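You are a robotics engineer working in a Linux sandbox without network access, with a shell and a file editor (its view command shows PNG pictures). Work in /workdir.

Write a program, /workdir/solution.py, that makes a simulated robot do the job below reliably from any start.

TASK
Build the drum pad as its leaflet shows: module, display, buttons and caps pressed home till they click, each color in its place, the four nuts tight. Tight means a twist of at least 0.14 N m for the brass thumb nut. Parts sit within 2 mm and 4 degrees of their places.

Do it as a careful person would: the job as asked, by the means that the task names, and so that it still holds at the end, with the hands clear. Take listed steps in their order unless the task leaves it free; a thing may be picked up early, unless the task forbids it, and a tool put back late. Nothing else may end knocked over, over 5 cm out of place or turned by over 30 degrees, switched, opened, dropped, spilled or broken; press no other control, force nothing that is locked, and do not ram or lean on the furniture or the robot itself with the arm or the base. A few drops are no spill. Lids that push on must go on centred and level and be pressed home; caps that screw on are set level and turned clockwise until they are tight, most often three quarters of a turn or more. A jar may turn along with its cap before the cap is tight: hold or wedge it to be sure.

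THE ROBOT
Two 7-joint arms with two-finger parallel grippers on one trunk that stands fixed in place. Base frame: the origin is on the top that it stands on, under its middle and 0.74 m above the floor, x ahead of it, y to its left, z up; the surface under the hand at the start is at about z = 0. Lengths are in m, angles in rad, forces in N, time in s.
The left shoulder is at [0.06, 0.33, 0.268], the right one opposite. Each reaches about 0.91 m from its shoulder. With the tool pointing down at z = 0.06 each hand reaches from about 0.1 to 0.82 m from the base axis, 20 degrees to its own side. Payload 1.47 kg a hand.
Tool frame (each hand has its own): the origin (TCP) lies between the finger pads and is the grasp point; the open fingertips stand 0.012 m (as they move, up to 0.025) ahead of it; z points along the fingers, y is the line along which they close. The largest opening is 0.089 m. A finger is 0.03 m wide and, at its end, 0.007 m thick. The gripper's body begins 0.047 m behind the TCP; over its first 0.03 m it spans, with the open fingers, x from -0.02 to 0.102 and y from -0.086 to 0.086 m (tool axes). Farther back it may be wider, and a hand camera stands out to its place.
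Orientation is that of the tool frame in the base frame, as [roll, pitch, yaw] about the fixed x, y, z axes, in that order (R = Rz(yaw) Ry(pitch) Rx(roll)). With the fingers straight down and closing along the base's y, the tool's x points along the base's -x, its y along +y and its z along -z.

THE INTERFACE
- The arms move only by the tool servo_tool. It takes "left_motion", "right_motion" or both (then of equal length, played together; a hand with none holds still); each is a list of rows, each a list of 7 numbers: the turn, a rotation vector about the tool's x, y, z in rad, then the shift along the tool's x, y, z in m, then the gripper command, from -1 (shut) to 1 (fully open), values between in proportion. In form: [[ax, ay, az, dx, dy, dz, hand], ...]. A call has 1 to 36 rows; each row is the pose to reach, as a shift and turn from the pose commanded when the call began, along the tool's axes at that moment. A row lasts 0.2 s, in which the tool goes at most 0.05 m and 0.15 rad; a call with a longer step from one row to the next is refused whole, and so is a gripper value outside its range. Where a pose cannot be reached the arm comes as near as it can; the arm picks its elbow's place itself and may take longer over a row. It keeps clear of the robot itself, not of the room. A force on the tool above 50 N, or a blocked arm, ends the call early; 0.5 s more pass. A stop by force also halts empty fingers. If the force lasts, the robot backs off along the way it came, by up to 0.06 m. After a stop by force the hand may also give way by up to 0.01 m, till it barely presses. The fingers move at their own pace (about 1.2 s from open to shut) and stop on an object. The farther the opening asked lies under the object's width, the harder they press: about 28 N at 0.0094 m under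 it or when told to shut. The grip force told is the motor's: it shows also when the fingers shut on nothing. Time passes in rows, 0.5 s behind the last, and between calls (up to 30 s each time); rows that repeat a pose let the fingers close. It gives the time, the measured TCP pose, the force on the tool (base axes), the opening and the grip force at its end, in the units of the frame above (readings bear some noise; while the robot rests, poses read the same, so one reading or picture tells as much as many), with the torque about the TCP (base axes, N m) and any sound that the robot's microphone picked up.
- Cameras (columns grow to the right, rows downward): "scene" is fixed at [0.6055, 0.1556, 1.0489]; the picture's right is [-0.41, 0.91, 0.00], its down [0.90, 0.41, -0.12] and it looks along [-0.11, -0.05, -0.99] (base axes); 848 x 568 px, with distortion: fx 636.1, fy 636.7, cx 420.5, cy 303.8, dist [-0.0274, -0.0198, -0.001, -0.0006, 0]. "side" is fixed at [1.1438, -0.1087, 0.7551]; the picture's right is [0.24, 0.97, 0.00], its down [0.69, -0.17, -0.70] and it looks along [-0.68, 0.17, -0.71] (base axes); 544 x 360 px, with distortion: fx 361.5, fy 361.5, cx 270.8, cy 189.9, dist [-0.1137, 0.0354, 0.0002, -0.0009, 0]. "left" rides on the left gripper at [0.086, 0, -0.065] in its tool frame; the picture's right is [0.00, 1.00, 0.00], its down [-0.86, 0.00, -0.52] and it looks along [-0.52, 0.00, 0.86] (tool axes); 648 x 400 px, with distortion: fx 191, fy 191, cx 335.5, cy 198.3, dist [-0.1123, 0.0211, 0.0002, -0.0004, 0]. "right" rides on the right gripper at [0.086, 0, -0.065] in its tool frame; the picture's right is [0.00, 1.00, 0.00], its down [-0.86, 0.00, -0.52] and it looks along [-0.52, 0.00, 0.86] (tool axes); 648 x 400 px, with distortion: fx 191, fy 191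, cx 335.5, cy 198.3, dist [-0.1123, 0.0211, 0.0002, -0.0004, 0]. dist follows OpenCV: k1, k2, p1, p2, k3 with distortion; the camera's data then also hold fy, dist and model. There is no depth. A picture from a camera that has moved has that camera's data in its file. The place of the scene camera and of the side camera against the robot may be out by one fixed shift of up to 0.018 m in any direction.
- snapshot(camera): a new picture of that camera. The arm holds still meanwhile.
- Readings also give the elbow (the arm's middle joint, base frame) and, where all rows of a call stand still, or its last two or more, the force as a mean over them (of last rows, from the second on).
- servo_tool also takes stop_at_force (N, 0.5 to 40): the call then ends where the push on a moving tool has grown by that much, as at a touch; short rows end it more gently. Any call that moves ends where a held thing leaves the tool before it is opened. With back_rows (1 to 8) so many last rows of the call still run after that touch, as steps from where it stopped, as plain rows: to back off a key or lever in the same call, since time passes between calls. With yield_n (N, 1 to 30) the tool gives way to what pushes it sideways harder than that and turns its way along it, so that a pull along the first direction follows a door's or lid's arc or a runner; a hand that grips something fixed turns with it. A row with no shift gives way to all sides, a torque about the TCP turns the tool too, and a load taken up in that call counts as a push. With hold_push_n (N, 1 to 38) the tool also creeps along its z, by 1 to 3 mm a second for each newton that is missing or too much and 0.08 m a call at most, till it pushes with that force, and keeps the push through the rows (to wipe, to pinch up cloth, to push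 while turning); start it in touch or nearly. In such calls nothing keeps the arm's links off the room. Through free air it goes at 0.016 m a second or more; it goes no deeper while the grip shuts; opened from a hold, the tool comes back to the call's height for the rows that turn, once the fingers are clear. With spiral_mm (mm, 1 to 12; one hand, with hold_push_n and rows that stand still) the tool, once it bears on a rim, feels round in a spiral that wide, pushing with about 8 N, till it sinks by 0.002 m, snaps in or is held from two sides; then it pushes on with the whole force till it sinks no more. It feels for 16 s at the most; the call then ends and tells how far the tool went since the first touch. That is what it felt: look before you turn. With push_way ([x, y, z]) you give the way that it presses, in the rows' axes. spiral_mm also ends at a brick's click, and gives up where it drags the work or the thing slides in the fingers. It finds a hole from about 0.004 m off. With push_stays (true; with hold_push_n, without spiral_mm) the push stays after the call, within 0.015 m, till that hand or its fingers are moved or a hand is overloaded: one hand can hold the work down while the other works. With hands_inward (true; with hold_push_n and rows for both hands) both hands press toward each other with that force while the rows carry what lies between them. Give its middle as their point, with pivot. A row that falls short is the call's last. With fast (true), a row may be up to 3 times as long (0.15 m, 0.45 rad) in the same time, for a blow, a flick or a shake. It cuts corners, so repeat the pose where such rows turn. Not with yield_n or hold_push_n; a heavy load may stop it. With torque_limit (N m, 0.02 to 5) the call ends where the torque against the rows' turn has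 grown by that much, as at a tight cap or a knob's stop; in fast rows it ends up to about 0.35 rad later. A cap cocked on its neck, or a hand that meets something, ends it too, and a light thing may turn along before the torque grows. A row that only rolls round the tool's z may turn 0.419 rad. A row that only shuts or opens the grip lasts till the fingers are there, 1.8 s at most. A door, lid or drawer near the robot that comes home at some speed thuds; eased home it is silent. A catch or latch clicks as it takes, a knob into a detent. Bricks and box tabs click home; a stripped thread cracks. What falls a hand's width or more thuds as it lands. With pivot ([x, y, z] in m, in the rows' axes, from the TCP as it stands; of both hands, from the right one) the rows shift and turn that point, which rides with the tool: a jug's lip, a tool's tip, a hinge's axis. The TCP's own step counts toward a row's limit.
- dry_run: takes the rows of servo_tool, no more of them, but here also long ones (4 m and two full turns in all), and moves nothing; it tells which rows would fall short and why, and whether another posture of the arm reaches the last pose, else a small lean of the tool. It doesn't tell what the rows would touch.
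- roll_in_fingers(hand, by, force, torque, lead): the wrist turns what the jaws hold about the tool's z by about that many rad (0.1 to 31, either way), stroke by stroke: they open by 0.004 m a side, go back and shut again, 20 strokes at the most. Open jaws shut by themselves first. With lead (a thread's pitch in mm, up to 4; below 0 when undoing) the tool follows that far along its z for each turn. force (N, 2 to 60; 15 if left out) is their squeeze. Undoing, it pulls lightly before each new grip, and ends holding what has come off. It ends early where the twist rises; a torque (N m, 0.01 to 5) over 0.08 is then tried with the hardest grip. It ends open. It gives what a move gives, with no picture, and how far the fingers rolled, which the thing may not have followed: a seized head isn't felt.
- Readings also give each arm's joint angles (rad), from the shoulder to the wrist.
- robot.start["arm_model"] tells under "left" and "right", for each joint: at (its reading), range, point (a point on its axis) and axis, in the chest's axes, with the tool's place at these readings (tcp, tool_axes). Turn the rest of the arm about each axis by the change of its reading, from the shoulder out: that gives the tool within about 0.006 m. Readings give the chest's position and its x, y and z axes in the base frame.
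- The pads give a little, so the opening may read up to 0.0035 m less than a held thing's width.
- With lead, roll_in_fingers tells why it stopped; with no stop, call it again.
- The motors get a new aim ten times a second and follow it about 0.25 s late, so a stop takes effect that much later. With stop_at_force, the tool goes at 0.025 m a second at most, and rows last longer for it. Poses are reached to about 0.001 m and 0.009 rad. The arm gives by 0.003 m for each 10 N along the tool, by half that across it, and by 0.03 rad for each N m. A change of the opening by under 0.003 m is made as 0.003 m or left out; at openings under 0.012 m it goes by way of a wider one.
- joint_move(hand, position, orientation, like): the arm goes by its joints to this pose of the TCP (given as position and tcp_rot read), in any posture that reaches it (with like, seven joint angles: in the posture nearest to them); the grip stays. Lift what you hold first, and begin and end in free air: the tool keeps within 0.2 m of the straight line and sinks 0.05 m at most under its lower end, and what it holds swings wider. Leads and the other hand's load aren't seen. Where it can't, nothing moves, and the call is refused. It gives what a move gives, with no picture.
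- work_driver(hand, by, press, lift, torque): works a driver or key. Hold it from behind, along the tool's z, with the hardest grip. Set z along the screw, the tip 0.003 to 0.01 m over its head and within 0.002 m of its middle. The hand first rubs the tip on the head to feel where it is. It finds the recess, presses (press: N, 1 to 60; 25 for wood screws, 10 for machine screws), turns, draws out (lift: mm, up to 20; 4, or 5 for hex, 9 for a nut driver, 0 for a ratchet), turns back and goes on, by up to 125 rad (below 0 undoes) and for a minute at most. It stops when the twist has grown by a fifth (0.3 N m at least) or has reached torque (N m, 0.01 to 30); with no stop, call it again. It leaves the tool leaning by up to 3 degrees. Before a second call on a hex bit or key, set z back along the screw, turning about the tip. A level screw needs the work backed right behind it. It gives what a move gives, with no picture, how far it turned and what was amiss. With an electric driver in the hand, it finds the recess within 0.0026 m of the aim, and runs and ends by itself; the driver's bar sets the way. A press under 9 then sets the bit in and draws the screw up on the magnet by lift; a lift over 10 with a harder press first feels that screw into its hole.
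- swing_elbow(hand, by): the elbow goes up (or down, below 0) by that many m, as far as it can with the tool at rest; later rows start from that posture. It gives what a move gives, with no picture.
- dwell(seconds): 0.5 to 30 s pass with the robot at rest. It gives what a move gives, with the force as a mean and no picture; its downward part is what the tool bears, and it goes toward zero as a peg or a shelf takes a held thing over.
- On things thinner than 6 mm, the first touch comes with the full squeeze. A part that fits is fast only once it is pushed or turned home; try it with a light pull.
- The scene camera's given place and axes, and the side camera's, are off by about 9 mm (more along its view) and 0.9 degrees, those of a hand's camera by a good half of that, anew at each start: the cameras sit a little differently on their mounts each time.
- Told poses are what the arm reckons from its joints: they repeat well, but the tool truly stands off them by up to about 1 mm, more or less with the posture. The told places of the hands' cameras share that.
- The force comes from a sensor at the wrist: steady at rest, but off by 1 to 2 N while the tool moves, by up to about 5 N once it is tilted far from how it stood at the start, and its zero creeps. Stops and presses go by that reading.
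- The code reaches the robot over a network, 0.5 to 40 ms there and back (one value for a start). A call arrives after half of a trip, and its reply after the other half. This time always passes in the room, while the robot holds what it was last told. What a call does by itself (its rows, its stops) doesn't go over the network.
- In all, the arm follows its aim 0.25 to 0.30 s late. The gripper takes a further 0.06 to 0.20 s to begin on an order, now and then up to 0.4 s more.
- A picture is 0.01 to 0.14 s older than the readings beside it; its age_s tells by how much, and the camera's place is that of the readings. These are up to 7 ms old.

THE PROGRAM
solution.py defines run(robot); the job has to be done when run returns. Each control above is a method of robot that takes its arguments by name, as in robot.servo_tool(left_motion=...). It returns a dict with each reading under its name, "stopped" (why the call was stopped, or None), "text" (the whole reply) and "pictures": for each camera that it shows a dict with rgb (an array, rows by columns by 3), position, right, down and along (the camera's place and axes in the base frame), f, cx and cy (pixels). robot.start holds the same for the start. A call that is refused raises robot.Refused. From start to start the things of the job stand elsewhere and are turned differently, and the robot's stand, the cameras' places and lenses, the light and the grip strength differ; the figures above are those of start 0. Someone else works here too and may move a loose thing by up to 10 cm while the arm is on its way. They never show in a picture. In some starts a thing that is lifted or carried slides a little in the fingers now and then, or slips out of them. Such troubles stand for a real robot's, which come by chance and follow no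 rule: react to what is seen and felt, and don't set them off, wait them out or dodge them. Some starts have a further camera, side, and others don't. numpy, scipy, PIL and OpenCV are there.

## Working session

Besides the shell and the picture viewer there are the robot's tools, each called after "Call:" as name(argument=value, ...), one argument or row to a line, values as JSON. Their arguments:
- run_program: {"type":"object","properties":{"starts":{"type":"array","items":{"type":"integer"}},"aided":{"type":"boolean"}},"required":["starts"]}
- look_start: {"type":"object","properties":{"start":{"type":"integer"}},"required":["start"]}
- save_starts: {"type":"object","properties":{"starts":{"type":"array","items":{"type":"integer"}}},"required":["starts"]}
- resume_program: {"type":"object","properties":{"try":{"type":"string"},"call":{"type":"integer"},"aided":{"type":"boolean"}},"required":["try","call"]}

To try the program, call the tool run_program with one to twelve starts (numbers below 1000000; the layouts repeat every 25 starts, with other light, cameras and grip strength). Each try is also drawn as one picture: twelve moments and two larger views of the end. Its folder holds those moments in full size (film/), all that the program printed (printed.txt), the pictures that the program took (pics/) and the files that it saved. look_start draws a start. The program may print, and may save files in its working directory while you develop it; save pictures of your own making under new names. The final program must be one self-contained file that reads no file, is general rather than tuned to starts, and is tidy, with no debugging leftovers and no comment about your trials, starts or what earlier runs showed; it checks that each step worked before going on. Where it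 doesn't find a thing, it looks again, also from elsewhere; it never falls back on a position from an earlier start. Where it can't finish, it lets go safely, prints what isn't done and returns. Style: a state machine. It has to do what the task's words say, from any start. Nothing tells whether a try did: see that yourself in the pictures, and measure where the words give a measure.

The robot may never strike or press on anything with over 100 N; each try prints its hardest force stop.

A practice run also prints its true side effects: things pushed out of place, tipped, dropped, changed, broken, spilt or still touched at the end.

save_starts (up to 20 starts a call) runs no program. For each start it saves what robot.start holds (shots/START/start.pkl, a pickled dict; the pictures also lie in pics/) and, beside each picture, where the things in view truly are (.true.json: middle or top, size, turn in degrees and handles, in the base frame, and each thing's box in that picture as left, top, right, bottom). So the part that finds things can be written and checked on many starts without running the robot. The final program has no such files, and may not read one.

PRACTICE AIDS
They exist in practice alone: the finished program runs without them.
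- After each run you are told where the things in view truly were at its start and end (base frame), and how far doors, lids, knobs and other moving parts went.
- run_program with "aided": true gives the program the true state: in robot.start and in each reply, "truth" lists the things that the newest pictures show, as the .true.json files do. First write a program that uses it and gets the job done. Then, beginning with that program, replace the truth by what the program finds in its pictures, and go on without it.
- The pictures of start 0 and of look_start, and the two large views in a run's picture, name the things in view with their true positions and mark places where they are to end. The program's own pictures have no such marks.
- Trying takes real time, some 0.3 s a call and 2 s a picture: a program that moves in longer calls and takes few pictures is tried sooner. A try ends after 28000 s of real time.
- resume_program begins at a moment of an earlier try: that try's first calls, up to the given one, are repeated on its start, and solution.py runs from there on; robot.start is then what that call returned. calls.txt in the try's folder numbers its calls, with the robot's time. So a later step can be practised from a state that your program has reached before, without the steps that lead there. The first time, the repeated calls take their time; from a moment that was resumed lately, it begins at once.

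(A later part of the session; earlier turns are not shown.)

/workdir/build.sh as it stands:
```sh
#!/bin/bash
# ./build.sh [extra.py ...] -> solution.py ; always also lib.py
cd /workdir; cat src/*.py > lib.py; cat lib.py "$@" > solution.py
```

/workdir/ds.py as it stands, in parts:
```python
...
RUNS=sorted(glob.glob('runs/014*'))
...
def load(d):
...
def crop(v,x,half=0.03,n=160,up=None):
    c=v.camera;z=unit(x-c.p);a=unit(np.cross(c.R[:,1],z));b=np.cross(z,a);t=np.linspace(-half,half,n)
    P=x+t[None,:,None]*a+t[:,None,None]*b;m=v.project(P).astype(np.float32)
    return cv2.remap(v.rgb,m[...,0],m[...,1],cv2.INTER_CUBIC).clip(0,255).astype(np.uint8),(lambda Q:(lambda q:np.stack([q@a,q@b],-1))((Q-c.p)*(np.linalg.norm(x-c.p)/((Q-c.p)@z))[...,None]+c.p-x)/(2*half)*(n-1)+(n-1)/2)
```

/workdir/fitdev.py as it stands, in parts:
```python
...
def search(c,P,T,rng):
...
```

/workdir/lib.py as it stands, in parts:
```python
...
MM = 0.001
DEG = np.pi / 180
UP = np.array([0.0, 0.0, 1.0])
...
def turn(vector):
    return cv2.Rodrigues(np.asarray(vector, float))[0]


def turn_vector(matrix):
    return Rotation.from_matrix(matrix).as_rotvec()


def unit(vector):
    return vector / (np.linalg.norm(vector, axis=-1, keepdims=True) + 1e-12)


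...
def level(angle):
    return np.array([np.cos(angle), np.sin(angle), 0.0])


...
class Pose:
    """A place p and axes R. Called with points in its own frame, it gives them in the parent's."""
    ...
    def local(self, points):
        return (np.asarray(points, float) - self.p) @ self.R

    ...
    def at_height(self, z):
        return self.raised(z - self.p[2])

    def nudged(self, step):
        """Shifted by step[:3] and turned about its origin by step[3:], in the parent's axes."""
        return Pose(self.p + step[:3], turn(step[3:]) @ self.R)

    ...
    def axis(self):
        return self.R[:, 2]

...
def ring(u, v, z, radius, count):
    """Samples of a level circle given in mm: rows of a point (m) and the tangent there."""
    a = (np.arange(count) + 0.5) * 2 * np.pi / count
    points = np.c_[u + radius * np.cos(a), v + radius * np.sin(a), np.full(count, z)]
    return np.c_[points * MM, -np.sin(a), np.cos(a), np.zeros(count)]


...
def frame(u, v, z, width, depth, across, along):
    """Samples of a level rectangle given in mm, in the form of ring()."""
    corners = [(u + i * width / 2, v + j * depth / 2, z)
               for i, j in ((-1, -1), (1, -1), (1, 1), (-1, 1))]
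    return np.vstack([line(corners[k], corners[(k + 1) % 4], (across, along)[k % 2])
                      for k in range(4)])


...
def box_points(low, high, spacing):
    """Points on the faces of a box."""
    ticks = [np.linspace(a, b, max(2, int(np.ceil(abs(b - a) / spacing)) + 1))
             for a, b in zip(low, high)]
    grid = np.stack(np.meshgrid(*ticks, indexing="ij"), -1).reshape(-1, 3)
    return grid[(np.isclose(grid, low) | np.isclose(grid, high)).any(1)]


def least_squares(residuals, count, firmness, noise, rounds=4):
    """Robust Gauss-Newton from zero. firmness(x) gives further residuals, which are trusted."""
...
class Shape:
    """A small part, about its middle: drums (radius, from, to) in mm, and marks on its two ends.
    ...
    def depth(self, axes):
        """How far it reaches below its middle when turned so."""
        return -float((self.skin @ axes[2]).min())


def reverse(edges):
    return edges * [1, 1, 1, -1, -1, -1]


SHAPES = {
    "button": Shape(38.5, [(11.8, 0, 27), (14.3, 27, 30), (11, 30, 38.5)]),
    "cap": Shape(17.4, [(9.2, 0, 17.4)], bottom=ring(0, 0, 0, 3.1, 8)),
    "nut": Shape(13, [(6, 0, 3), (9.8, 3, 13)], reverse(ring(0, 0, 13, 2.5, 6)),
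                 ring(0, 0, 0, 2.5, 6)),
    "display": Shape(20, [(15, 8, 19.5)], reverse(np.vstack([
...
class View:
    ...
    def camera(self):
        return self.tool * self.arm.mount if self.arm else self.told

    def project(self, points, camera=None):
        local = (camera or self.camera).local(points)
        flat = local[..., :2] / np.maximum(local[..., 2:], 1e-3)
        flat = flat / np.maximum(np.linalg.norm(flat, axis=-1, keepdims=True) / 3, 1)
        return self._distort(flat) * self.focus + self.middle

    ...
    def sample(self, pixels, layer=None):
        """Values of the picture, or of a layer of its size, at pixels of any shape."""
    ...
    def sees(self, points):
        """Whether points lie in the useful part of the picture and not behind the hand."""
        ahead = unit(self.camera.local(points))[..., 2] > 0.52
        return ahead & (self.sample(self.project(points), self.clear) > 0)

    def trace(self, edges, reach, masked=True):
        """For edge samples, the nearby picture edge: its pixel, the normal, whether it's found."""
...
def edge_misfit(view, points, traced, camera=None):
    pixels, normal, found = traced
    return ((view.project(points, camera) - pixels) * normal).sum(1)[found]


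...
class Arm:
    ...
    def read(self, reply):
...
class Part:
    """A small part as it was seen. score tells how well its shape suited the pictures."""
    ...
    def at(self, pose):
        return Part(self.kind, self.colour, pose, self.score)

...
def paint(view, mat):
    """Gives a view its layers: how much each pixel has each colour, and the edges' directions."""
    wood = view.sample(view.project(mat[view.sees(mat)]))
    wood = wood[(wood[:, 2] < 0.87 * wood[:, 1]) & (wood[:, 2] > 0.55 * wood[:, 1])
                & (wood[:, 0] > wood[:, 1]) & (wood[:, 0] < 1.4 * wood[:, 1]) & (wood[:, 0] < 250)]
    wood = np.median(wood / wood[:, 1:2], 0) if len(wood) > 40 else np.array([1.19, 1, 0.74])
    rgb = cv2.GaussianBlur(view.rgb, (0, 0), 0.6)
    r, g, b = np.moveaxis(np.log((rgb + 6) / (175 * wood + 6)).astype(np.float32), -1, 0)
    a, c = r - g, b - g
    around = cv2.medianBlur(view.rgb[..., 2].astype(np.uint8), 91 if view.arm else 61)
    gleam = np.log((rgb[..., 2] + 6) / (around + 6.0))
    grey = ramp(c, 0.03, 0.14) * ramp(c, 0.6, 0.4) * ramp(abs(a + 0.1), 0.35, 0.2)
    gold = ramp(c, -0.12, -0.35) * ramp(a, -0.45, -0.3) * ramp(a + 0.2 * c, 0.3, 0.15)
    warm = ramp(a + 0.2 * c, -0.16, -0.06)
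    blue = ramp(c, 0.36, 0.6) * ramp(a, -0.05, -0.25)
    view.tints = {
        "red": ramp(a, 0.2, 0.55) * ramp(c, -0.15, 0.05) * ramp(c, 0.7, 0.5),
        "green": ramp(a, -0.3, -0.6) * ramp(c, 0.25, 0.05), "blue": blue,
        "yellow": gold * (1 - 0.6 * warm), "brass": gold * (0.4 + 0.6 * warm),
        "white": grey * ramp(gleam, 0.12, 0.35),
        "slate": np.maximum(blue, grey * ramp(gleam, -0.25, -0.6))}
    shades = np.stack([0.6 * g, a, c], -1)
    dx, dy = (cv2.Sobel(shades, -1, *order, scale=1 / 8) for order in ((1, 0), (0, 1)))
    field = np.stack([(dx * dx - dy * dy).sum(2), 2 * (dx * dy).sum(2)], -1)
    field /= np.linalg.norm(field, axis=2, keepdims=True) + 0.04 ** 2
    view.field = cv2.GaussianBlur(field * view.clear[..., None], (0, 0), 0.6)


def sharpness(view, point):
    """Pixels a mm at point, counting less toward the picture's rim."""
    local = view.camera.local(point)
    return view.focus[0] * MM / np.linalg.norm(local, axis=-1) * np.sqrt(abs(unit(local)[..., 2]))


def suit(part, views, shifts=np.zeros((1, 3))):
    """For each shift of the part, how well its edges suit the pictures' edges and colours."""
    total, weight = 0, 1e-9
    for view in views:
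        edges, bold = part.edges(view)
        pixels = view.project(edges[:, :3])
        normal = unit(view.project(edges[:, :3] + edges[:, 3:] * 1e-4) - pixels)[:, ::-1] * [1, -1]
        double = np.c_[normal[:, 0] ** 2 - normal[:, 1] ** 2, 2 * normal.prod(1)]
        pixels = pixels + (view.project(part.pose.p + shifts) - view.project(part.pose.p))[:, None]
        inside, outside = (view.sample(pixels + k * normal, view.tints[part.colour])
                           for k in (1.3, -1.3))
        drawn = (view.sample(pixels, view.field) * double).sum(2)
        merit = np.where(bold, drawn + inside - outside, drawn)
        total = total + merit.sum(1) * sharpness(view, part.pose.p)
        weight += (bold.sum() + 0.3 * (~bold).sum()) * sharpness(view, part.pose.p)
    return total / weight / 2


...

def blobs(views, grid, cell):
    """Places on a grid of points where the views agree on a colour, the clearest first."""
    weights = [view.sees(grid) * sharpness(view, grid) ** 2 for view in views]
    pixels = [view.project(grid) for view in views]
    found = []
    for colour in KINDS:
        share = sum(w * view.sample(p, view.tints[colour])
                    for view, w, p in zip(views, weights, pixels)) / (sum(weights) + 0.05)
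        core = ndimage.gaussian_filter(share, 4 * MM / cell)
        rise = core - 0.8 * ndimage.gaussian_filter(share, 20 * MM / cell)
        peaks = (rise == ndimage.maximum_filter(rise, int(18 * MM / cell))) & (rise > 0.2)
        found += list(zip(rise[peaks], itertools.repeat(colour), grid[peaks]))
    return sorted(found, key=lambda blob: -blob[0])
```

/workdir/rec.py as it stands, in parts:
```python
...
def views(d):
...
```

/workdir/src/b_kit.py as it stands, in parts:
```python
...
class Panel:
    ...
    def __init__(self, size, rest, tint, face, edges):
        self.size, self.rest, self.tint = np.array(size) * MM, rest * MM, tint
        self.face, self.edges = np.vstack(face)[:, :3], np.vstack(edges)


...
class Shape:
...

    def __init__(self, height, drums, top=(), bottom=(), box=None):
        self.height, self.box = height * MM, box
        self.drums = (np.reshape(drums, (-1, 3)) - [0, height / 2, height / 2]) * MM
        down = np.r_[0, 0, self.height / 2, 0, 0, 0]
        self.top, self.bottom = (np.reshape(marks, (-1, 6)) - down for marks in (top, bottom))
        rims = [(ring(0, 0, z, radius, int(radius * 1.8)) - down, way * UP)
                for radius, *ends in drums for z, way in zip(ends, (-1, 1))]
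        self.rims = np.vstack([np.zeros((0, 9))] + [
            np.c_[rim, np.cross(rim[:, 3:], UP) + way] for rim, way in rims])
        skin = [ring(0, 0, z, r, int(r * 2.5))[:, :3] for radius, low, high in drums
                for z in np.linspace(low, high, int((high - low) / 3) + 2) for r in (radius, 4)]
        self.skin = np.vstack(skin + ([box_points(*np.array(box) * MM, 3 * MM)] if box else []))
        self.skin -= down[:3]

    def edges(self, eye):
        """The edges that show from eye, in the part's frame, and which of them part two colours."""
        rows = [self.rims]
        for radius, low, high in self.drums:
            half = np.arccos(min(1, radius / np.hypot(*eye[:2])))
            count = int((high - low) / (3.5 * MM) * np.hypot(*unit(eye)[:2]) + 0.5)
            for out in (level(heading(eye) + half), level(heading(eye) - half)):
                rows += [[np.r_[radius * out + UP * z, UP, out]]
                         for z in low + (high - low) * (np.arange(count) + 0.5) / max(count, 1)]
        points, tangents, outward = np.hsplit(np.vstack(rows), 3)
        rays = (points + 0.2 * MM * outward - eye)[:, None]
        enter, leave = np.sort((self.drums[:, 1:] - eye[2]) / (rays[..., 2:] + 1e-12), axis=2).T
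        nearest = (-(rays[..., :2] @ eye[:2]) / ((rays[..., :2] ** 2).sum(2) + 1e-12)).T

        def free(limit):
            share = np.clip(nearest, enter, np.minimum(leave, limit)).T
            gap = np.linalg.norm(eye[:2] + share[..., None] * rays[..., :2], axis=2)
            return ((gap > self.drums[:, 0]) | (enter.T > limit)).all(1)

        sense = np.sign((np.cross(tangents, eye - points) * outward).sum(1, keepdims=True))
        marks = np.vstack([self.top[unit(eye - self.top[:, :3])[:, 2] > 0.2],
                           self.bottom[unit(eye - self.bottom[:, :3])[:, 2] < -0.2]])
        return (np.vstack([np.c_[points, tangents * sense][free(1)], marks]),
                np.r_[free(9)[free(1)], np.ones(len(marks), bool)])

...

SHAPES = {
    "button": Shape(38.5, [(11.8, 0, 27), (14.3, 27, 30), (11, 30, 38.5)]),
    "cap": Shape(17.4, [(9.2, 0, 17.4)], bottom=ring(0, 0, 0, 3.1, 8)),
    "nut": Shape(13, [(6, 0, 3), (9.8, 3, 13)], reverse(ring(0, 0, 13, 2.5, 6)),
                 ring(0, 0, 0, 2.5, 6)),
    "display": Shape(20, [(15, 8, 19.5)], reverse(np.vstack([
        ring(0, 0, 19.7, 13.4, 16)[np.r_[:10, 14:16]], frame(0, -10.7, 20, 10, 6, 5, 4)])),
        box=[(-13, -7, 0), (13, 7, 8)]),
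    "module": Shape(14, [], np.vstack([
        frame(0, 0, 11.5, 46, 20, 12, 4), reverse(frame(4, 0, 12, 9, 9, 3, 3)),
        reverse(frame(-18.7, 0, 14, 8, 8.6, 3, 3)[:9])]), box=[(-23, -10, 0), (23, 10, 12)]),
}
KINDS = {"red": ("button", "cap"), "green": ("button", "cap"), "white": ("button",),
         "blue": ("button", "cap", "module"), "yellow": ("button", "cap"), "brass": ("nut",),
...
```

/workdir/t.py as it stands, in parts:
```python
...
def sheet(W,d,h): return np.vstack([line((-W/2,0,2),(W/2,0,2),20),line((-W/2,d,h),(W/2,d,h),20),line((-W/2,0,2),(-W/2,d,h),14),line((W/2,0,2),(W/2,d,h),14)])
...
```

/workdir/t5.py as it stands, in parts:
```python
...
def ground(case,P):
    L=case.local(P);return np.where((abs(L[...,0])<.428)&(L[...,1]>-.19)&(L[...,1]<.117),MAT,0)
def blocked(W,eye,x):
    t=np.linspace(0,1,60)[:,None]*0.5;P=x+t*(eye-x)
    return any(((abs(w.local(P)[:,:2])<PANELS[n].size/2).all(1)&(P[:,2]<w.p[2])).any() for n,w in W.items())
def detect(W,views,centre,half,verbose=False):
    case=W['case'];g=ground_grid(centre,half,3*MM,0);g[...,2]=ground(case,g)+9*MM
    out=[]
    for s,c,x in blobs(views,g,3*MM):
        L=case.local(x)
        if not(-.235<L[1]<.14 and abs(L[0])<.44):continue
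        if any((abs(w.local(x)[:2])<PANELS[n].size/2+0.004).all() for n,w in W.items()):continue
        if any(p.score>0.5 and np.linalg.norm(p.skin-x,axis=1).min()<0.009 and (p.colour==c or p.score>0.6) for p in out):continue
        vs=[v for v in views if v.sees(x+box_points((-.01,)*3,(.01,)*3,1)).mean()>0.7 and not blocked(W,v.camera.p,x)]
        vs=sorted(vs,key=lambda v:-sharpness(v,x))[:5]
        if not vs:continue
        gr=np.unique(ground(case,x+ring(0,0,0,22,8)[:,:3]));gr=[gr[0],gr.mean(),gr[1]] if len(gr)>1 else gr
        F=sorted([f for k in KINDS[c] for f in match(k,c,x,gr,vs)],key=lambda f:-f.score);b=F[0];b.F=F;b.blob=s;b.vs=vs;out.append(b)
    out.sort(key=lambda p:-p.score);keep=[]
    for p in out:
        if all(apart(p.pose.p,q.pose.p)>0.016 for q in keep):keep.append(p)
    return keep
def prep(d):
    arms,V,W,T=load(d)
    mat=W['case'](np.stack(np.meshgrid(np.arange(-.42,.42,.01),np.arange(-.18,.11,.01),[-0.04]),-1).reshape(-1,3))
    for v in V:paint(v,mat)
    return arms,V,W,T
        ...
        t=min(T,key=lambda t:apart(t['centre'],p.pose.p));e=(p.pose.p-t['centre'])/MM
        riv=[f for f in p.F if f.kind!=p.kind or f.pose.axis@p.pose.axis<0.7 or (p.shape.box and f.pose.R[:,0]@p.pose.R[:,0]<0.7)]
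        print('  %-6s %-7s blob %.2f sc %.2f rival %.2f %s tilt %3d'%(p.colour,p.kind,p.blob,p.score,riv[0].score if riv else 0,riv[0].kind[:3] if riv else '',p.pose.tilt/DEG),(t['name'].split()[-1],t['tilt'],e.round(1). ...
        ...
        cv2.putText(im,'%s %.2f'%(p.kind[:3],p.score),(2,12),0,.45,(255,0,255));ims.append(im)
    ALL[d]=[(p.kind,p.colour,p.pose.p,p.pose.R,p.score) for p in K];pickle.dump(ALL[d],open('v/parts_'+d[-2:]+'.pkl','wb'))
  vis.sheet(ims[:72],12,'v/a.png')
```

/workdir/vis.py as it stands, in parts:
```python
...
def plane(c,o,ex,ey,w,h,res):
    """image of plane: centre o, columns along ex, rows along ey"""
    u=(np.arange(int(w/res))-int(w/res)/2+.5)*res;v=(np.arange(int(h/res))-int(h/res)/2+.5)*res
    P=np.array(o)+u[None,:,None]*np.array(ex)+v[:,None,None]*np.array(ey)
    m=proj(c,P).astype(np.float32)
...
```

```bash
cd /workdir; python3 - <<'E'
s=open('src/e_parts.py').read()
a=s.index('def suit(');b=s.index('def blobs(')
s=s[:a]+'''def suit(part, views, steps=np.zeros((1, 6)), blur=False):
    """For each small shift and turn of the part, how well its edges suit the pictures."""
    total, weight = np.zeros(len(steps)), 1e-9
    for view in views:
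        edges, bold = part.edges(view)
        points, scale = edges[:, :3], sharpness(view, part.pose.p)
        ways = np.concatenate([np.broadcast_to(np.eye(3)[:, None], (3,) + points.shape),
                               np.cross(np.eye(3)[:, None], points - part.pose.p),
                               [edges[:, 3:], 0 * points]])
        pixels = view.project(points + 1e-4 * ways)
        slopes = (pixels[:7] - pixels[7]) / 1e-4
        normal = unit(slopes[6])[:, ::-1] * [1, -1]
        double = np.c_[normal[:, 0] ** 2 - normal[:, 1] ** 2, 2 * normal.prod(1)]
        pixels = pixels[7] + np.tensordot(steps, slopes[:6], 1)
        merit = np.einsum("sek,ek->s", view.sample(pixels, view.fields[blur]), double)
        for side in (1, -1):
            beside = pixels[:, bold] + side * (1.3 + 1.2 * scale * blur) * normal[bold]
            merit += side * view.sample(beside, view.tints[part.colour]).sum(1)
        total += merit * scale
        weight += (bold.sum() + 0.3 * (~bold).sum()) * scale
    return total / weight / 2


SCATTER = np.random.default_rng(0).standard_normal((5, 150, 6)) * np.sign(np.arange(150))[:, None]


def improve(part, views, spread):
    """The part moved, within a few times spread, to where it suits the pictures best."""
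    for scatter, size in zip(SCATTER, (1, 0.7, 0.5, 0.3, 0.15)):
        steps = scatter * spread * size
        if not part.shape.box:
            steps[:, 3:] -= np.outer(steps[:, 3:] @ part.pose.axis, part.pose.axis)
        scores = suit(part, views, steps, size > 0.5)
        part = part.at(part.pose.nudged(steps[np.argsort(-scores)[:5]].mean(0)))
    part.score = float(suit(part, views)[0])
    return part


def polish(part, views, freedom):
    """The part fitted to a fraction of a pixel."""
    start = part.pose
    for reach in (1.5, 1):
        pose, edges = part.pose, [e[bold] for e, bold in map(part.edges, views)]
        traced = [view.trace(e, reach) for view, e in zip(views, edges)]
        points = [pose.local(e[:, :3]) for e in edges]
        moved = np.r_[pose.p - start.p, turn_vector(pose.R @ start.R.T)]

        def residuals(step):
            return np.concatenate([edge_misfit(view, pose.nudged(step)(p), t)
                                   for view, p, t in zip(views, points, traced)])

        part = part.at(pose.nudged(
            least_squares(residuals, 6, lambda s: (moved + s) / freedom, 0.5, 2)))
    return part


def attitudes(kind, uneven):
    """The ways in which a part can rest on even or on uneven ground."""
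    yaws = np.arange(0, 360, 15) * DEG
    if SHAPES[kind].box:
        leans = [np.eye(3)] + [turn(level(a) * 25 * DEG) for a in yaws[::6] if uneven]
        return [lean @ turn(UP * a) for lean in leans for a in yaws]
    lying = (84, 65, 108) if kind == "button" else (90, 55, 125)
    tipped = [(0, [0]), (180, [0]), (lying[0], yaws)]
    if uneven:
        tipped += [(25, yaws[::3]), (155, yaws[::3]), (lying[1], yaws), (lying[2], yaws)]
    return [turn(UP * a) @ turn([0, tilt * DEG, 0]) for tilt, headings in tipped for a in headings]


def alike(a, b, angle=40 * DEG):
    """Whether two parts are of one kind and turned much the same way."""
    axes = slice(0 if a.shape.box else 2, 3)
    return a.kind == b.kind and (a.pose.R * b.pose.R).sum(0)[axes].min() > np.cos(angle)


def match(kind, colour, point, grounds, views):
    """The likeliest poses near point for such a part, resting at one of the heights grounds."""
    uneven, shape = len(grounds) > 1, SHAPES[kind]
    radius = 0.6 * np.abs(shape.skin).max() + 2 * MM
    ticks = np.arange(-8, 9) * 2 * MM
    shifts = np.array([(x, y, z, 0, 0, 0) for x in ticks for y in ticks for z in grounds
                       if np.hypot(x, y) < radius])
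    rough = []
    for axes in attitudes(kind, uneven):
        part = Part(kind, colour, Pose(point, axes).at_height(shape.depth(axes)))
        scores = suit(part, views[:3], shifts, True)
        rough.append(Part(kind, colour, part.pose.nudged(shifts[scores.argmax()]), scores.max()))
    spread = np.array([1.2 * MM, 1.2 * MM, 1.2 * MM * uneven, 0.12 * uneven, 0.12 * uneven, 0.1])
    starts = []
    for part in sorted(rough, key=lambda part: -part.score):
        if len(starts) < 4 and part.score > 0.22 and not any(alike(part, s) for s in starts):
            starts.append(part)
    fits = [improve(part, views, spread) for part in starts]
    if fits:
        best = max(fits, key=lambda fit: fit.score)
        about = best.pose.axis if shape.box else UP if abs(best.pose.axis[2]) < 0.7 else level(0)
        fits.append(improve(best.at(best.pose.nudged(np.r_[0, 0, 0, np.pi * about])), views, spread))
    return fits


'''+s[b:]
s=s.replace("    view.field = cv2.GaussianBlur(field * view.clear[..., None], (0, 0), 0.6)\n","    view.fields = [cv2.GaussianBlur(field * view.clear[..., None], (0, 0), s) for s in (0.6, 1.5)]\n")
open('src/e_parts.py','w').write(s)
s=open('t5.py').read()
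s=s.replace("key=lambda f:-f.score);b=F[0];b.F=F;b.blob=s;b.vs=vs;out.append(b)","key=lambda f:-f.score)\n        if not F:continue\n        b=polish(F[0],vs,np.array([.002,.002,.002,.1,.1,.1] if len(gr)>1 else [.002,.002,.0002,.005,.005,.1]));b.F=F;b.blob=s;b.vs=vs;out.append(b)")
s=s.replace("riv=[f for f in p.F if f.kind!=p.kind or f.pose.axis@p.pose.axis<0.7 or (p.shape.box and f.pose.R[:,0]@p.pose.R[:,0]<0.7)]","riv=[f for f in p.F if not alike(f,p)]")
open('t5.py','w').write(s)
E
./build.sh; cat > t6.py <<'E'
# fit dims
from t5 import *
import lib
I={k:[] for k in SHAPES}
for d in RUNS[:8]:
    arms,V,W,T=prep(d)
    for kind,col,p,R,sc in pickle.load(open('v/parts_'+d[-2:]+'.pkl','rb')):
        vs=sorted([v for v in V[3:] if v.sees(p+box_points((-.015,)*3,(.015,)*3,1)).all() and not blocked(W,v.camera.p,p)],key=lambda v:-sharpness(v,p))[:5]
        if sc>0.5 and len(vs)==5 and sharpness(vs[1],p)>1.05 and col!='white':I[kind].append((Part(kind,col,Pose(p,R)),vs))
    for v in V:v.tints=v.fields=None
def misfit(kind,shape,refit=False):
    tot=[]
    for k,(p,vs) in enumerate(I[kind]):
        p.shape=SHAPES[kind]=shape
        q=polish(p,vs,np.array([.002,.002,.002,.1,.1,.1]))
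        if refit:I[kind][k]=(q,vs)
        for v in vs:
            e,b=q.edges(v);e=e[b];r=edge_misfit(v,e[:,:3],v.trace(e,1.5));tot+=list(np.minimum(r*r,1))
    return np.mean(tot)
mk={'button':(lambda x:Shape(x[0],[(x[1],0,x[2]),(x[3],x[2],x[4]),(x[5],x[4],x[0])]),[38.5,11.8,27,14.3,30,11]),
'cap':(lambda x:Shape(x[0],[(x[1],0,x[0])],bottom=ring(0,0,0,x[2],8)),[17.4,9.2,3.1]),
'nut':(lambda x:Shape(x[0],[(x[1],0,x[2]),(x[3],x[2],x[0])],reverse(ring(0,0,x[0],x[4],6)),ring(0,0,0,x[4],6)),[13,6,3,9.8,2.5]),
'display':(lambda x:Shape(20,[(x[0],x[1],x[2])],reverse(np.vstack([ring(0,0,x[3],x[4],16)[np.r_[:10,14:16]],frame(0,-x[5],20,x[6],x[7],5,4)])),box=[(-13,-7,0),(13,7,8)]),[15,8,19.5,19.7,13.4,10.7,10,6]),
'module':(lambda x:Shape(14,[],np.vstack([frame(0,0,x[0],x[1],x[2],12,4),reverse(frame(x[3],0,12,x[4],x[4],3,3)),reverse(frame(x[5],0,14,8,8.6,3,3)[:9])]),box=[(-23,-10,0),(23,10,12)]),[11.5,46,20,4,9,-18.7])}
for kind in sys.argv[1:]:
    f,x=mk[kind];x=np.array(x,float);I[kind]=I[kind][:18];best=misfit(kind,f(x),True);print(kind,len(I[kind]),best)
    for step in(0.8,0.8,0.4,0.2):
        for i in range(len(x)):
            for sg in(1,-1):
                y=x.copy();y[i]+=sg*step;m=misfit(kind,f(y))
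                if m<best:best,x=m,y;break
        best=misfit(kind,f(x),True)
    print('  ',x.round(1),best,flush=True)
    print('   z upright',[round((p.pose.p[2]-0.009)/MM,1) for p,_ in I[kind] if p.pose.tilt<0.1])
E
python3 t6.py button cap nut display module
```

```text
button 18 0.37897854598892955
   [37.7 11.4 26.2 14.3 29.2  9.4] 0.30546410195184986
   z upright [np.float64(20.7), np.float64(20.7)]
cap 8 0.32466400815942076
   [15.2  9.2  3.5] 0.20589569751671533
   z upright [np.float64(8.7), np.float64(8.6), np.float64(8.9), np.float64(8.7), np.float64(9.1), np.float64(9.1), np.float64(9.2)]
nut 18 0.27938425154955887
   [12.6  6.2  3.8  9.8  2.7] 0.23714542251458978
   z upright [np.float64(6.8), np.float64(6.9), np.float64(6.4), np.float64(6.9), np.float64(6.5), np.float64(6.4), np.float64(6.7), np.float64(6.8), np.float64(7.0), np.float64(6.4), np.float64(7.0), np.float64(6.8), np.float64(7.2), np.float64(6.7), np.float64(6.9), np.float64(6.9)]
display 2 0.41841083406906027
   [15.   9.4 21.5 19.9 13.4 10.7  9.2  5.6] 0.2049433119459139
   z upright [np.float64(10.5)]
module 7 0.1938440057394284
   [ 11.3  46.   20.    4.    9.  -18.3] 0.18400394779186388
   z upright [np.float64(6.9), np.float64(6.3), np.float64(6.5), np.float64(6.6), np.float64(7.1), np.float64(7.0)]
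```

```bash
cd /workdir; cat > t7.py <<'E'
from t5 import *
A={k:[] for k in('button','cap','nut','display')}
g=np.stack(np.meshgrid(np.arange(-.025,.025,.0001),np.arange(.025,-.025,-.0001)),-1)
for d in RUNS:
    arms,V,W,T=prep(d)
    for kind,col,p,R,sc in pickle.load(open('v/parts_'+d[-2:]+'.pkl','rb')):
        if sc<0.45 or kind not in A or col=='white':continue
        P=Part(kind,col,Pose(p,R))
        for v in V[3:]:
            w=unit(v.camera.p-p);c=w@R[:,2]
            if abs(c)<(0.2 if kind=='button' else 0.62) and np.linalg.norm(v.camera.p-p)<(0.19 if kind=='button' else 0.25) and v.sees(p+box_points((-.02,)*3,(.02,)*3,1)).all() and not blocked(W,v.camera.p,p) and (kind=='button' or P.pose.tilt<0.05):
                q=polish(P,[v],np.array([.002,.002,.0005,.02,.02,.1])).pose
                s=unit(np.cross(q.axis,w));X=q.p+g[...,:1]*s+g[...,1:]*q.axis
                im=v.sample(v.project(X));l=np.log(im+6);ch=l-l.mean(2,keepdims=True)
                e=np.linalg.norm(np.stack(np.gradient(cv2.GaussianBlur(im,(0,0),2),axis=(0,1))),axis=(0,3));A[kind].append(np.minimum(e/np.percentile(e,97),1.2))
ims=[]
for k in A:
    print(k,len(A[k]))
    if not A[k]:continue
    im=np.mean(A[k],0);im=(im/im.max()*255).astype(np.uint8);im=np.dstack([im]*3)
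    for t in range(0,500,50):im[t,::5]=(255,0,0);im[::5,t]=(255,0,0)
    ims.append(im)
vis.sheet(ims,4,'v/a.png')
E
python3 t7.py
```

```text
button 52
cap 11
nut 13
display 1
```

View /workdir/v/a.png

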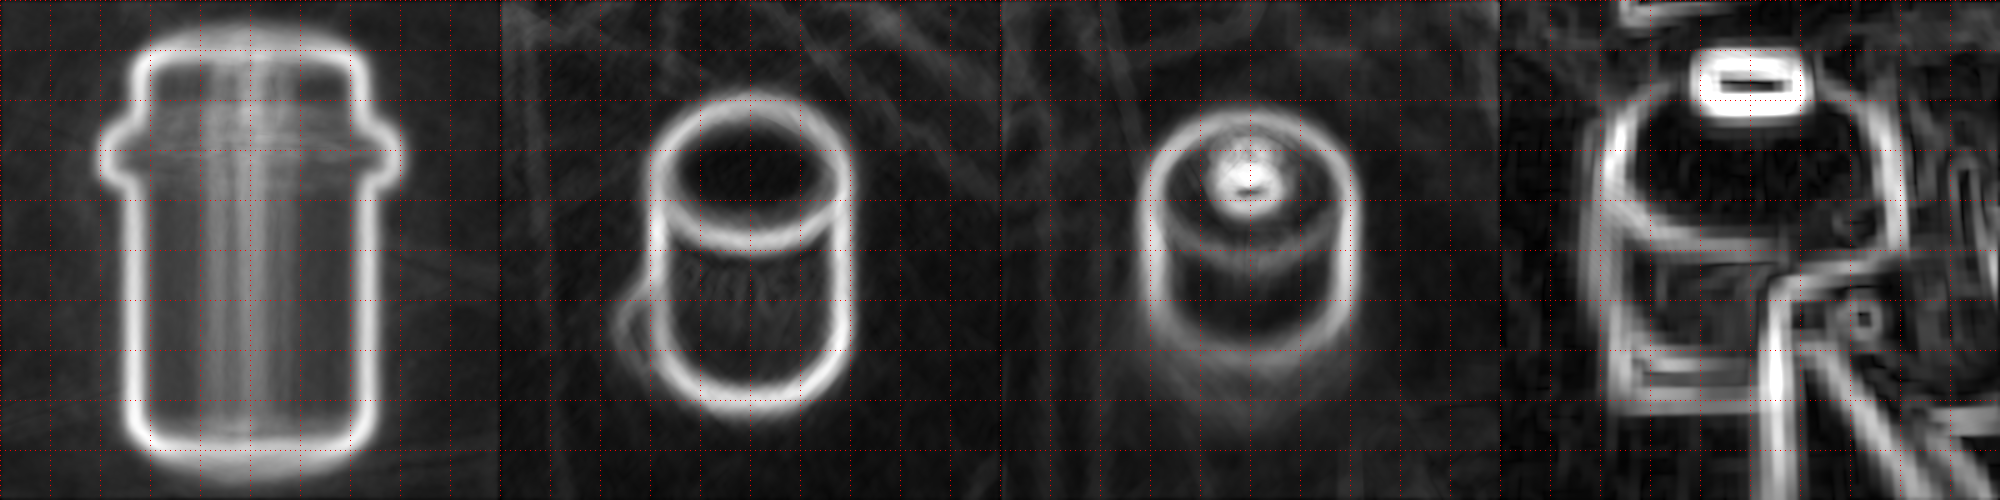

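```bash
cd /workdir; python3 - <<'E'
s=open('src/b_kit.py').read()
a=s.index('    def __init__(self, height, drums');b=s.index('    def edges(self, eye)')
s=s[:a]+'''    def __init__(self, height, drums, top=(), bottom=(), box=None, bevel=0):
        self.height, self.box = height * MM, box
        down = np.r_[0, 0, self.height / 2, 0, 0, 0]
        skin = [ring(0, 0, z, r, int(r * 2.5))[:, :3] for radius, low, high in drums
                for z in np.linspace(low, high, int((high - low) / 3) + 2) for r in (radius, 4)]
        self.skin = np.vstack(skin + ([box_points(*np.array(box) * MM, 3 * MM)] if box else []))
        self.skin -= down[:3]
        drums = [(radius, max(low, bevel), min(high, height - bevel)) for radius, low, high in drums]
        self.drums = (np.reshape(drums, (-1, 3)) - [0, height / 2, height / 2]) * MM
        self.top, self.bottom = (np.reshape(marks, (-1, 6)) - down for marks in (top, bottom))
        rims = [(ring(0, 0, z, radius, int(radius * 1.8)) - down, way * UP)
                for radius, *ends in drums for z, way in zip(ends, (-1, 1))]
        self.rims = np.vstack([np.zeros((0, 9))] + [
            np.c_[rim, np.cross(rim[:, 3:], UP) + way] for rim, way in rims])

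'''+s[b:]
a=s.index('SHAPES = {');b=s.index('KINDS = {')
s=s[:a]+'''SHAPES = {
    "button": Shape(38.5, [(11.6, 0, 26.5), (14.4, 26.5, 30.8), (11.1, 30.8, 38.5)], bevel=0.7),
    "cap": Shape(17.6, [(9.2, 0, 17.6)], bottom=ring(0, 0, 0, 3.3, 10), bevel=0.9),
    "nut": Shape(13, [(6.2, 0, 3.8), (9.8, 3.8, 13)], reverse(ring(0, 0, 13, 2.7, 6)),
                 ring(0, 0, 0, 2.7, 6), bevel=0.1),
    "display": Shape(20, [(15, 9, 20)], reverse(np.vstack([
        ring(0, 0, 20, 13.4, 16)[np.r_[:10, 14:16]], frame(0, -10.7, 20.3, 9.5, 5.7, 5, 4)])),
        box=[(-13, -7, 0), (13, 7, 9)]),
    "module": Shape(14, [], np.vstack([
        frame(0, 0, 11.7, 46, 20, 12, 4), reverse(frame(4, 0, 12.4, 9, 9, 3, 3)),
        reverse(frame(-18.4, 0, 14.4, 8, 8.6, 3, 3)[:9])]), box=[(-23, -10, 0), (23, 10, 12)]),
}
'''+s[b:]
open('src/b_kit.py','w').write(s)
E
./build.sh; cat > show.sh <<'E'
cat v/o1.txt v/o2.txt | python3 -c "
import sys,re
n=0
for l in sys.stdin:
    if l.startswith('runs'):print(l.strip());n=0;continue
    n+=1;w=l.split();sc,rv=float(w[5]),float(w[7]);tilt=int(re.search(r'tilt +(\d+)',l)[1]);m=re.search(r\"\('(\w+)', (\d+), (\[.*\]), (.*)\)\",l)
    bad=m and (m[1]!=w[1] or abs(tilt-int(m[2]))>8 or max(map(abs,eval(m[3])))>2.2 or abs(eval(m[4]) or 0)>3)
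    if n<=18 and (bad or sc-rv<0.04 or sc<0.4) or n>18 and sc>0.25:print(n,'BAD' if bad else '   ',l.strip()[:120])
"
E
(python3 t5.py 0 6 > v/o1.txt &  python3 t5.py 6 12 > v/o2.txt; wait); bash show.sh
```

```text
runs/014_start25 19 17.5s
15     brass  nut     blob 0.59 sc 0.54 rival 0.51 nut tilt   4 ('nut', 0, [-0.5, -1.0, 0.0], '')
16 BAD yellow button  blob 0.69 sc 0.54 rival 0.41 cap tilt 141 ('button', 113, [2.8, -0.7, 3.0], '')
runs/014_start27 18 14.6s
4     green  cap     blob 0.77 sc 0.78 rival 0.75 cap tilt  16 [ -23. -209.  -40.]
15     brass  nut     blob 0.74 sc 0.57 rival 0.54 nut tilt 179 ('nut', 180, [-0.5, -0.5, -0.4], '')
17 BAD slate  display blob 0.68 sc 0.52 rival 0.45 dis tilt  14 ('display', 24, [-0.1, -0.2, -2.5], 7)
runs/014_start29 18 14.4s
4     red    cap     blob 0.81 sc 0.72 rival 0.70 cap tilt  80 [-114. -205.  -39.]
10     yellow cap     blob 0.74 sc 0.65 rival 0.64 cap tilt  98 [-340. -208.  -38.]
18 BAD brass  nut     blob 0.53 sc 0.47 rival 0.47 nut tilt 163 ('nut', 90, [-1.6, 0.4, 2.2], '')
runs/014_start30 18 15.2s
17 BAD white  button  blob 0.67 sc 0.34 rival 0.27 but tilt 122 ('button', 84, [1.3, 1.8, 5.2], '')
18     white  button  blob 0.63 sc 0.33 rival 0.22 but tilt  83 ('button', 84, [-0.3, 0.6, -0.4], '')
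runs/014_start31 18 15.2s
7     yellow cap     blob 0.79 sc 0.64 rival 0.64 cap tilt  94 [-338. -209.  -39.]
16 BAD blue   button  blob 0.69 sc 0.50 rival 0.48 cap tilt 100 ('button', 84, [-0.1, -0.7, -1.5], '')
runs/014_start34 18 14.0s
17     white  button  blob 0.64 sc 0.37 rival 0.27 but tilt  84 ('button', 83, [-0.3, -0.3, 0.6], '')
18     white  button  blob 0.61 sc 0.33 rival 0.21 but tilt  83 ('button', 84, [-0.7, 0.5, -0.4], '')
runs/014_start35 19 14.7s
10     brass  nut     blob 0.64 sc 0.59 rival 0.56 nut tilt   6 ('nut', 0, [-1.2, 1.1, -0.4], '')
runs/014_start36 18 15.8s
12     brass  nut     blob 0.60 sc 0.58 rival 0.54 nut tilt   3 ('nut', 0, [-0.2, -0.4, -0.3], '')
15 BAD slate  display blob 0.53 sc 0.53 rival 0.43 dis tilt   5 ('display', 0, [1.1, -0.2, -1.9], -6)
17     white  button  blob 0.65 sc 0.35 rival 0.25 but tilt  83 ('button', 84, [-0.4, -0.3, -0.3], '')
18     white  button  blob 0.42 sc 0.34 rival 0.14 but tilt  84 ('button', 84, [-0.2, 0.1, -0.3], '')
runs/014_start37 19 17.8s
5     red    cap     blob 0.78 sc 0.70 rival 0.67 cap tilt  90 [-268. -212.  -40.]
12 BAD brass  nut     blob 0.76 sc 0.54 rival 0.52 nut tilt 170 ('nut', 54, [-0.2, 1.8, 0.9], '')
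15 BAD blue   button  blob 0.45 sc 0.46 rival 0.31 but tilt 179 ('display', 0, [-0.4, 1.7, 9.2], '')
16     green  button  blob 0.67 sc 0.44 rival 0.41 cap tilt  83 ('button', 84, [-0.3, 0.4, -0.5], '')
18 BAD white  button  blob 0.63 sc 0.33 rival 0.22 but tilt  84 ('button', 106, [-1.8, 1.7, -3.5], '')
runs/014_start38 17 16.4s
17     white  button  blob 0.66 sc 0.38 rival 0.25 but tilt  83 ('button', 84, [0.9, 0.9, -0.4], '')
runs/014_start47 21 14.4s
11     brass  nut     blob 0.61 sc 0.60 rival 0.57 nut tilt   1 ('nut', 0, [-0.4, -0.1, -0.6], '')
13 BAD red    button  blob 0.59 sc 0.60 rival 0.30 but tilt  83 ('button', 84, [-4.1, 0.8, -0.4], '')
15 BAD brass  nut     blob 0.65 sc 0.55 rival 0.52 nut tilt 168 ('nut', 90, [-1.4, -0.1, 1.1], '')
16 BAD blue   button  blob 0.35 sc 0.51 rival 0.47 but tilt  13 ('display', 0, [0.1, 1.1, -4.5], '')
17 BAD blue   button  blob 0.66 sc 0.49 rival 0.30 cap tilt  84 ('button', 84, [-4.0, 1.4, -0.5], '')
18 BAD white  button  blob 0.64 sc 0.36 rival 0.33 but tilt  76 ('button', 84, [-4.1, 1.4, -1.3], '')
runs/014_start48 18 16.4s
14 BAD blue   button  blob 0.42 sc 0.53 rival 0.50 but tilt  14 ('display', 0, [0.5, 1.7, -3.8], '')
```

```bash
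cd /workdir; grep -A22 start47 v/o2.txt | cut -c1-125 | head -20; cat > t7.py <<'E'
from t5 import *
ims=[]
for d in RUNS:
    arms,V,W,T=prep(d)
    if d[-2:]=='47':get(d,True)
    for kind,col,p,R,sc in pickle.load(open('v/parts_'+d[-2:]+'.pkl','rb')):
        if col=='white' and 0.3<sc<0.4 and len(ims)<72:
            for v in sorted([v for v in V[3:] if v.sees(p+box_points((-.015,)*3,(.015,)*3,1)).all()],key=lambda v:-sharpness(v,p))[:3]:
                ims.append(crop(v,p,0.04)[0]);rgb=v.rgb;v.rgb=np.dstack([v.tints['white']*255,np.linalg.norm(v.fields[0],axis=2)*255,0*v.clear]).astype(np.float32);ims.append(crop(v,p,0.04)[0]);v.rgb=rgb
vis.sheet(ims,12,'v/a.png')
E
python3 t7.py
```

```text
runs/014_start47 21 14.4s
  green  cap     blob 0.82 sc 0.85 rival 0.62 cap tilt   0 [-318.  -97.  -31.]
  blue   button  blob 0.74 sc 0.84 rival 0.58 but tilt   0 ('button', 0, [-0.3, -0.3, 0.4], '')
  red    cap     blob 0.74 sc 0.83 rival 0.59 cap tilt   0 [ -66. -117.  -31.]
  yellow cap     blob 0.76 sc 0.76 rival 0.56 cap tilt   0 [-367. -118.  -31.]
  blue   cap     blob 0.70 sc 0.75 rival 0.55 cap tilt   0 [-136.    5.  -31.]
  brass  nut     blob 0.64 sc 0.72 rival 0.51 nut tilt   0 ('nut', 0, [-0.3, -0.2, -0.5], '')
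  yellow button  blob 0.43 sc 0.71 rival 0.52 but tilt   0 ('button', 0, [-0.1, -0.3, 0.3], '')
  blue   module  blob 0.72 sc 0.68 rival 0.49 cap tilt   0 ('module', 0, [-0.2, 0.0, -0.3], 0)
  brass  nut     blob 0.64 sc 0.67 rival 0.47 nut tilt   0 ('nut', 0, [-0.4, -0.1, -0.5], '')
  white  button  blob 0.27 sc 0.62 rival 0.33 but tilt   0 ('button', 0, [-0.1, -0.2, 0.4], '')
  brass  nut     blob 0.61 sc 0.60 rival 0.57 nut tilt   1 ('nut', 0, [-0.4, -0.1, -0.6], '')
  red    button  blob 0.69 sc 0.60 rival 0.34 but tilt  83 ('button', 84, [-0.6, 1.9, -0.5], '')
  red    button  blob 0.59 sc 0.60 rival 0.30 but tilt  83 ('button', 84, [-4.1, 0.8, -0.4], '')
  green  button  blob 0.72 sc 0.59 rival 0.35 cap tilt  84 ('button', 84, [-1.8, 0.1, -0.5], '')
  brass  nut     blob 0.65 sc 0.55 rival 0.52 nut tilt 168 ('nut', 90, [-1.4, -0.1, 1.1], '')
  blue   button  blob 0.35 sc 0.51 rival 0.47 but tilt  13 ('display', 0, [0.1, 1.1, -4.5], '')
  blue   button  blob 0.66 sc 0.49 rival 0.30 cap tilt  84 ('button', 84, [-4.0, 1.4, -0.5], '')
  white  button  blob 0.64 sc 0.36 rival 0.33 but tilt  76 ('button', 84, [-4.1, 1.4, -1.3], '')
  white  button  blob 0.45 sc 0.15 rival 0.13 but tilt 179 [-177. -222.  -30.]
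start47 right 7 0.32 [-0.5  3.7  2.3] [0.  0.  0.5] {'plate': (464.5, -410.3, 90.05)}
start47 left 7 0.28 [ 2.3 -0.8 -4.5] [-0.5 -0.4  0.7] {'board': (448.3, 175.0, 90.08)}
```

View /workdir/v/a.png

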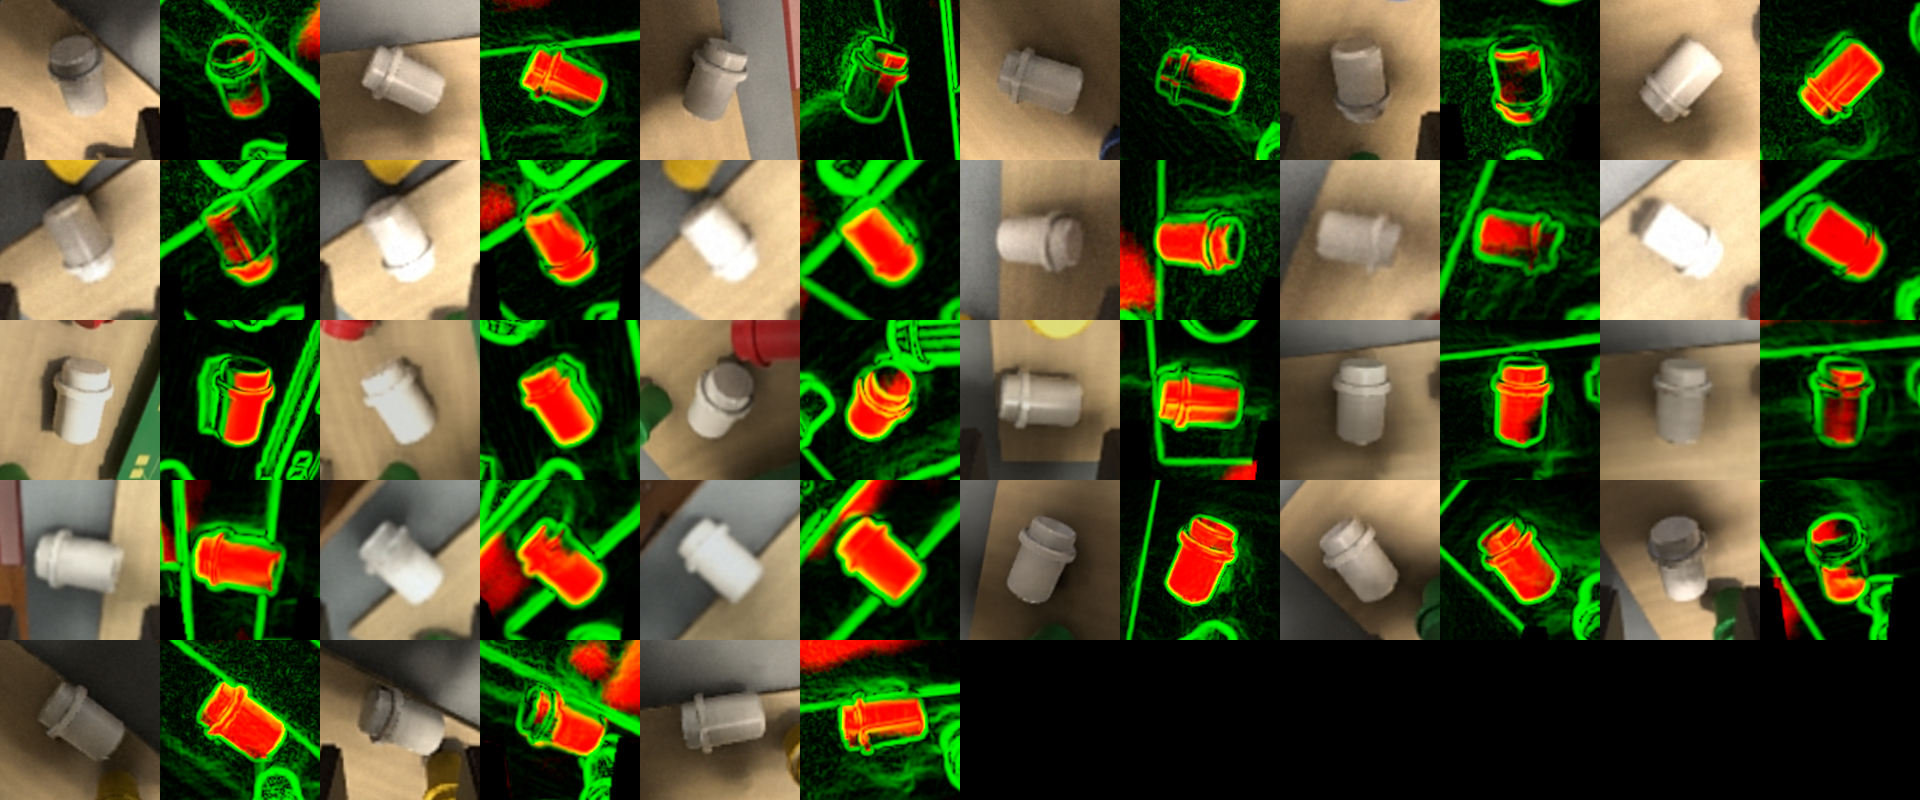

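```bash
cd /workdir; ls runs/011_start1 runs/011_start1/pics runs/010_start1/pics runs/009_start1/pics | head -70
```

```text
runs/009_start1/pics:
133_side.json
133_side.png
138_side.json
138_side.png
142_side.json
142_side.png
157_right.json
157_right.png
162_side.json
162_side.png
164_right.json
164_right.png
165_side.json
165_side.png
167_side.json
167_side.png
170_right.json
170_right.png
171_side.json
171_side.png

runs/010_start1/pics:
172_side.json
172_side.png
177_side.json
177_side.png
180_side.json
180_side.png
181_right.json
181_right.png
186_right.json
186_right.png
193_right.json
193_right.png
194_side.json
194_side.png
200_right.json
200_right.png
202_side.json
202_side.png
205_side.json
205_side.png
208_side.json
208_side.png
211_side.json
211_side.png
213_right.json
213_right.png
217_right.json
217_right.png
224_right.json
224_right.png
229_right.json
229_right.png
234_right.json
234_right.png
243_left.json
243_left.png
248_left.json
248_left.png
251_side.json
251_side.png
253_side.json
253_side.png
256_left.json
256_left.png

runs/011_start1:
calls.txt
```

```bash
cd /workdir; cat > t7.py <<'E'
import vis,numpy as np,cv2
ims=[]
for f,c in(('runs/010_start1/pics/172_side.png',(0.4654,-0.3096)),('runs/010_start1/pics/181_right.png',(0.4654,-0.3096)),('runs/010_start1/pics/213_right.png',(0.4654,-0.3096)),('runs/010_start1/pics/172_side.png',(0.4484,0.2751)),('runs/010_start1/pics/243_left.png',(0.4484,0.2751)),('runs/010_start1/pics/256_left.png',(0.4484,0.2751))):
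    im=vis.plane(vis.load(f),(*c,0.023),(0,1,0),(1,0,0),0.26,0.2,0.0005).copy()
    for t in range(20,520,40):im[::4,t]=(255,0,0)
    for t in range(0,400,40):im[t,::4]=(255,0,0)
    ims.append(im)
vis.sheet(ims,3,'v/a.png')
E
python3 t7.py
```

```text
(no output)
```

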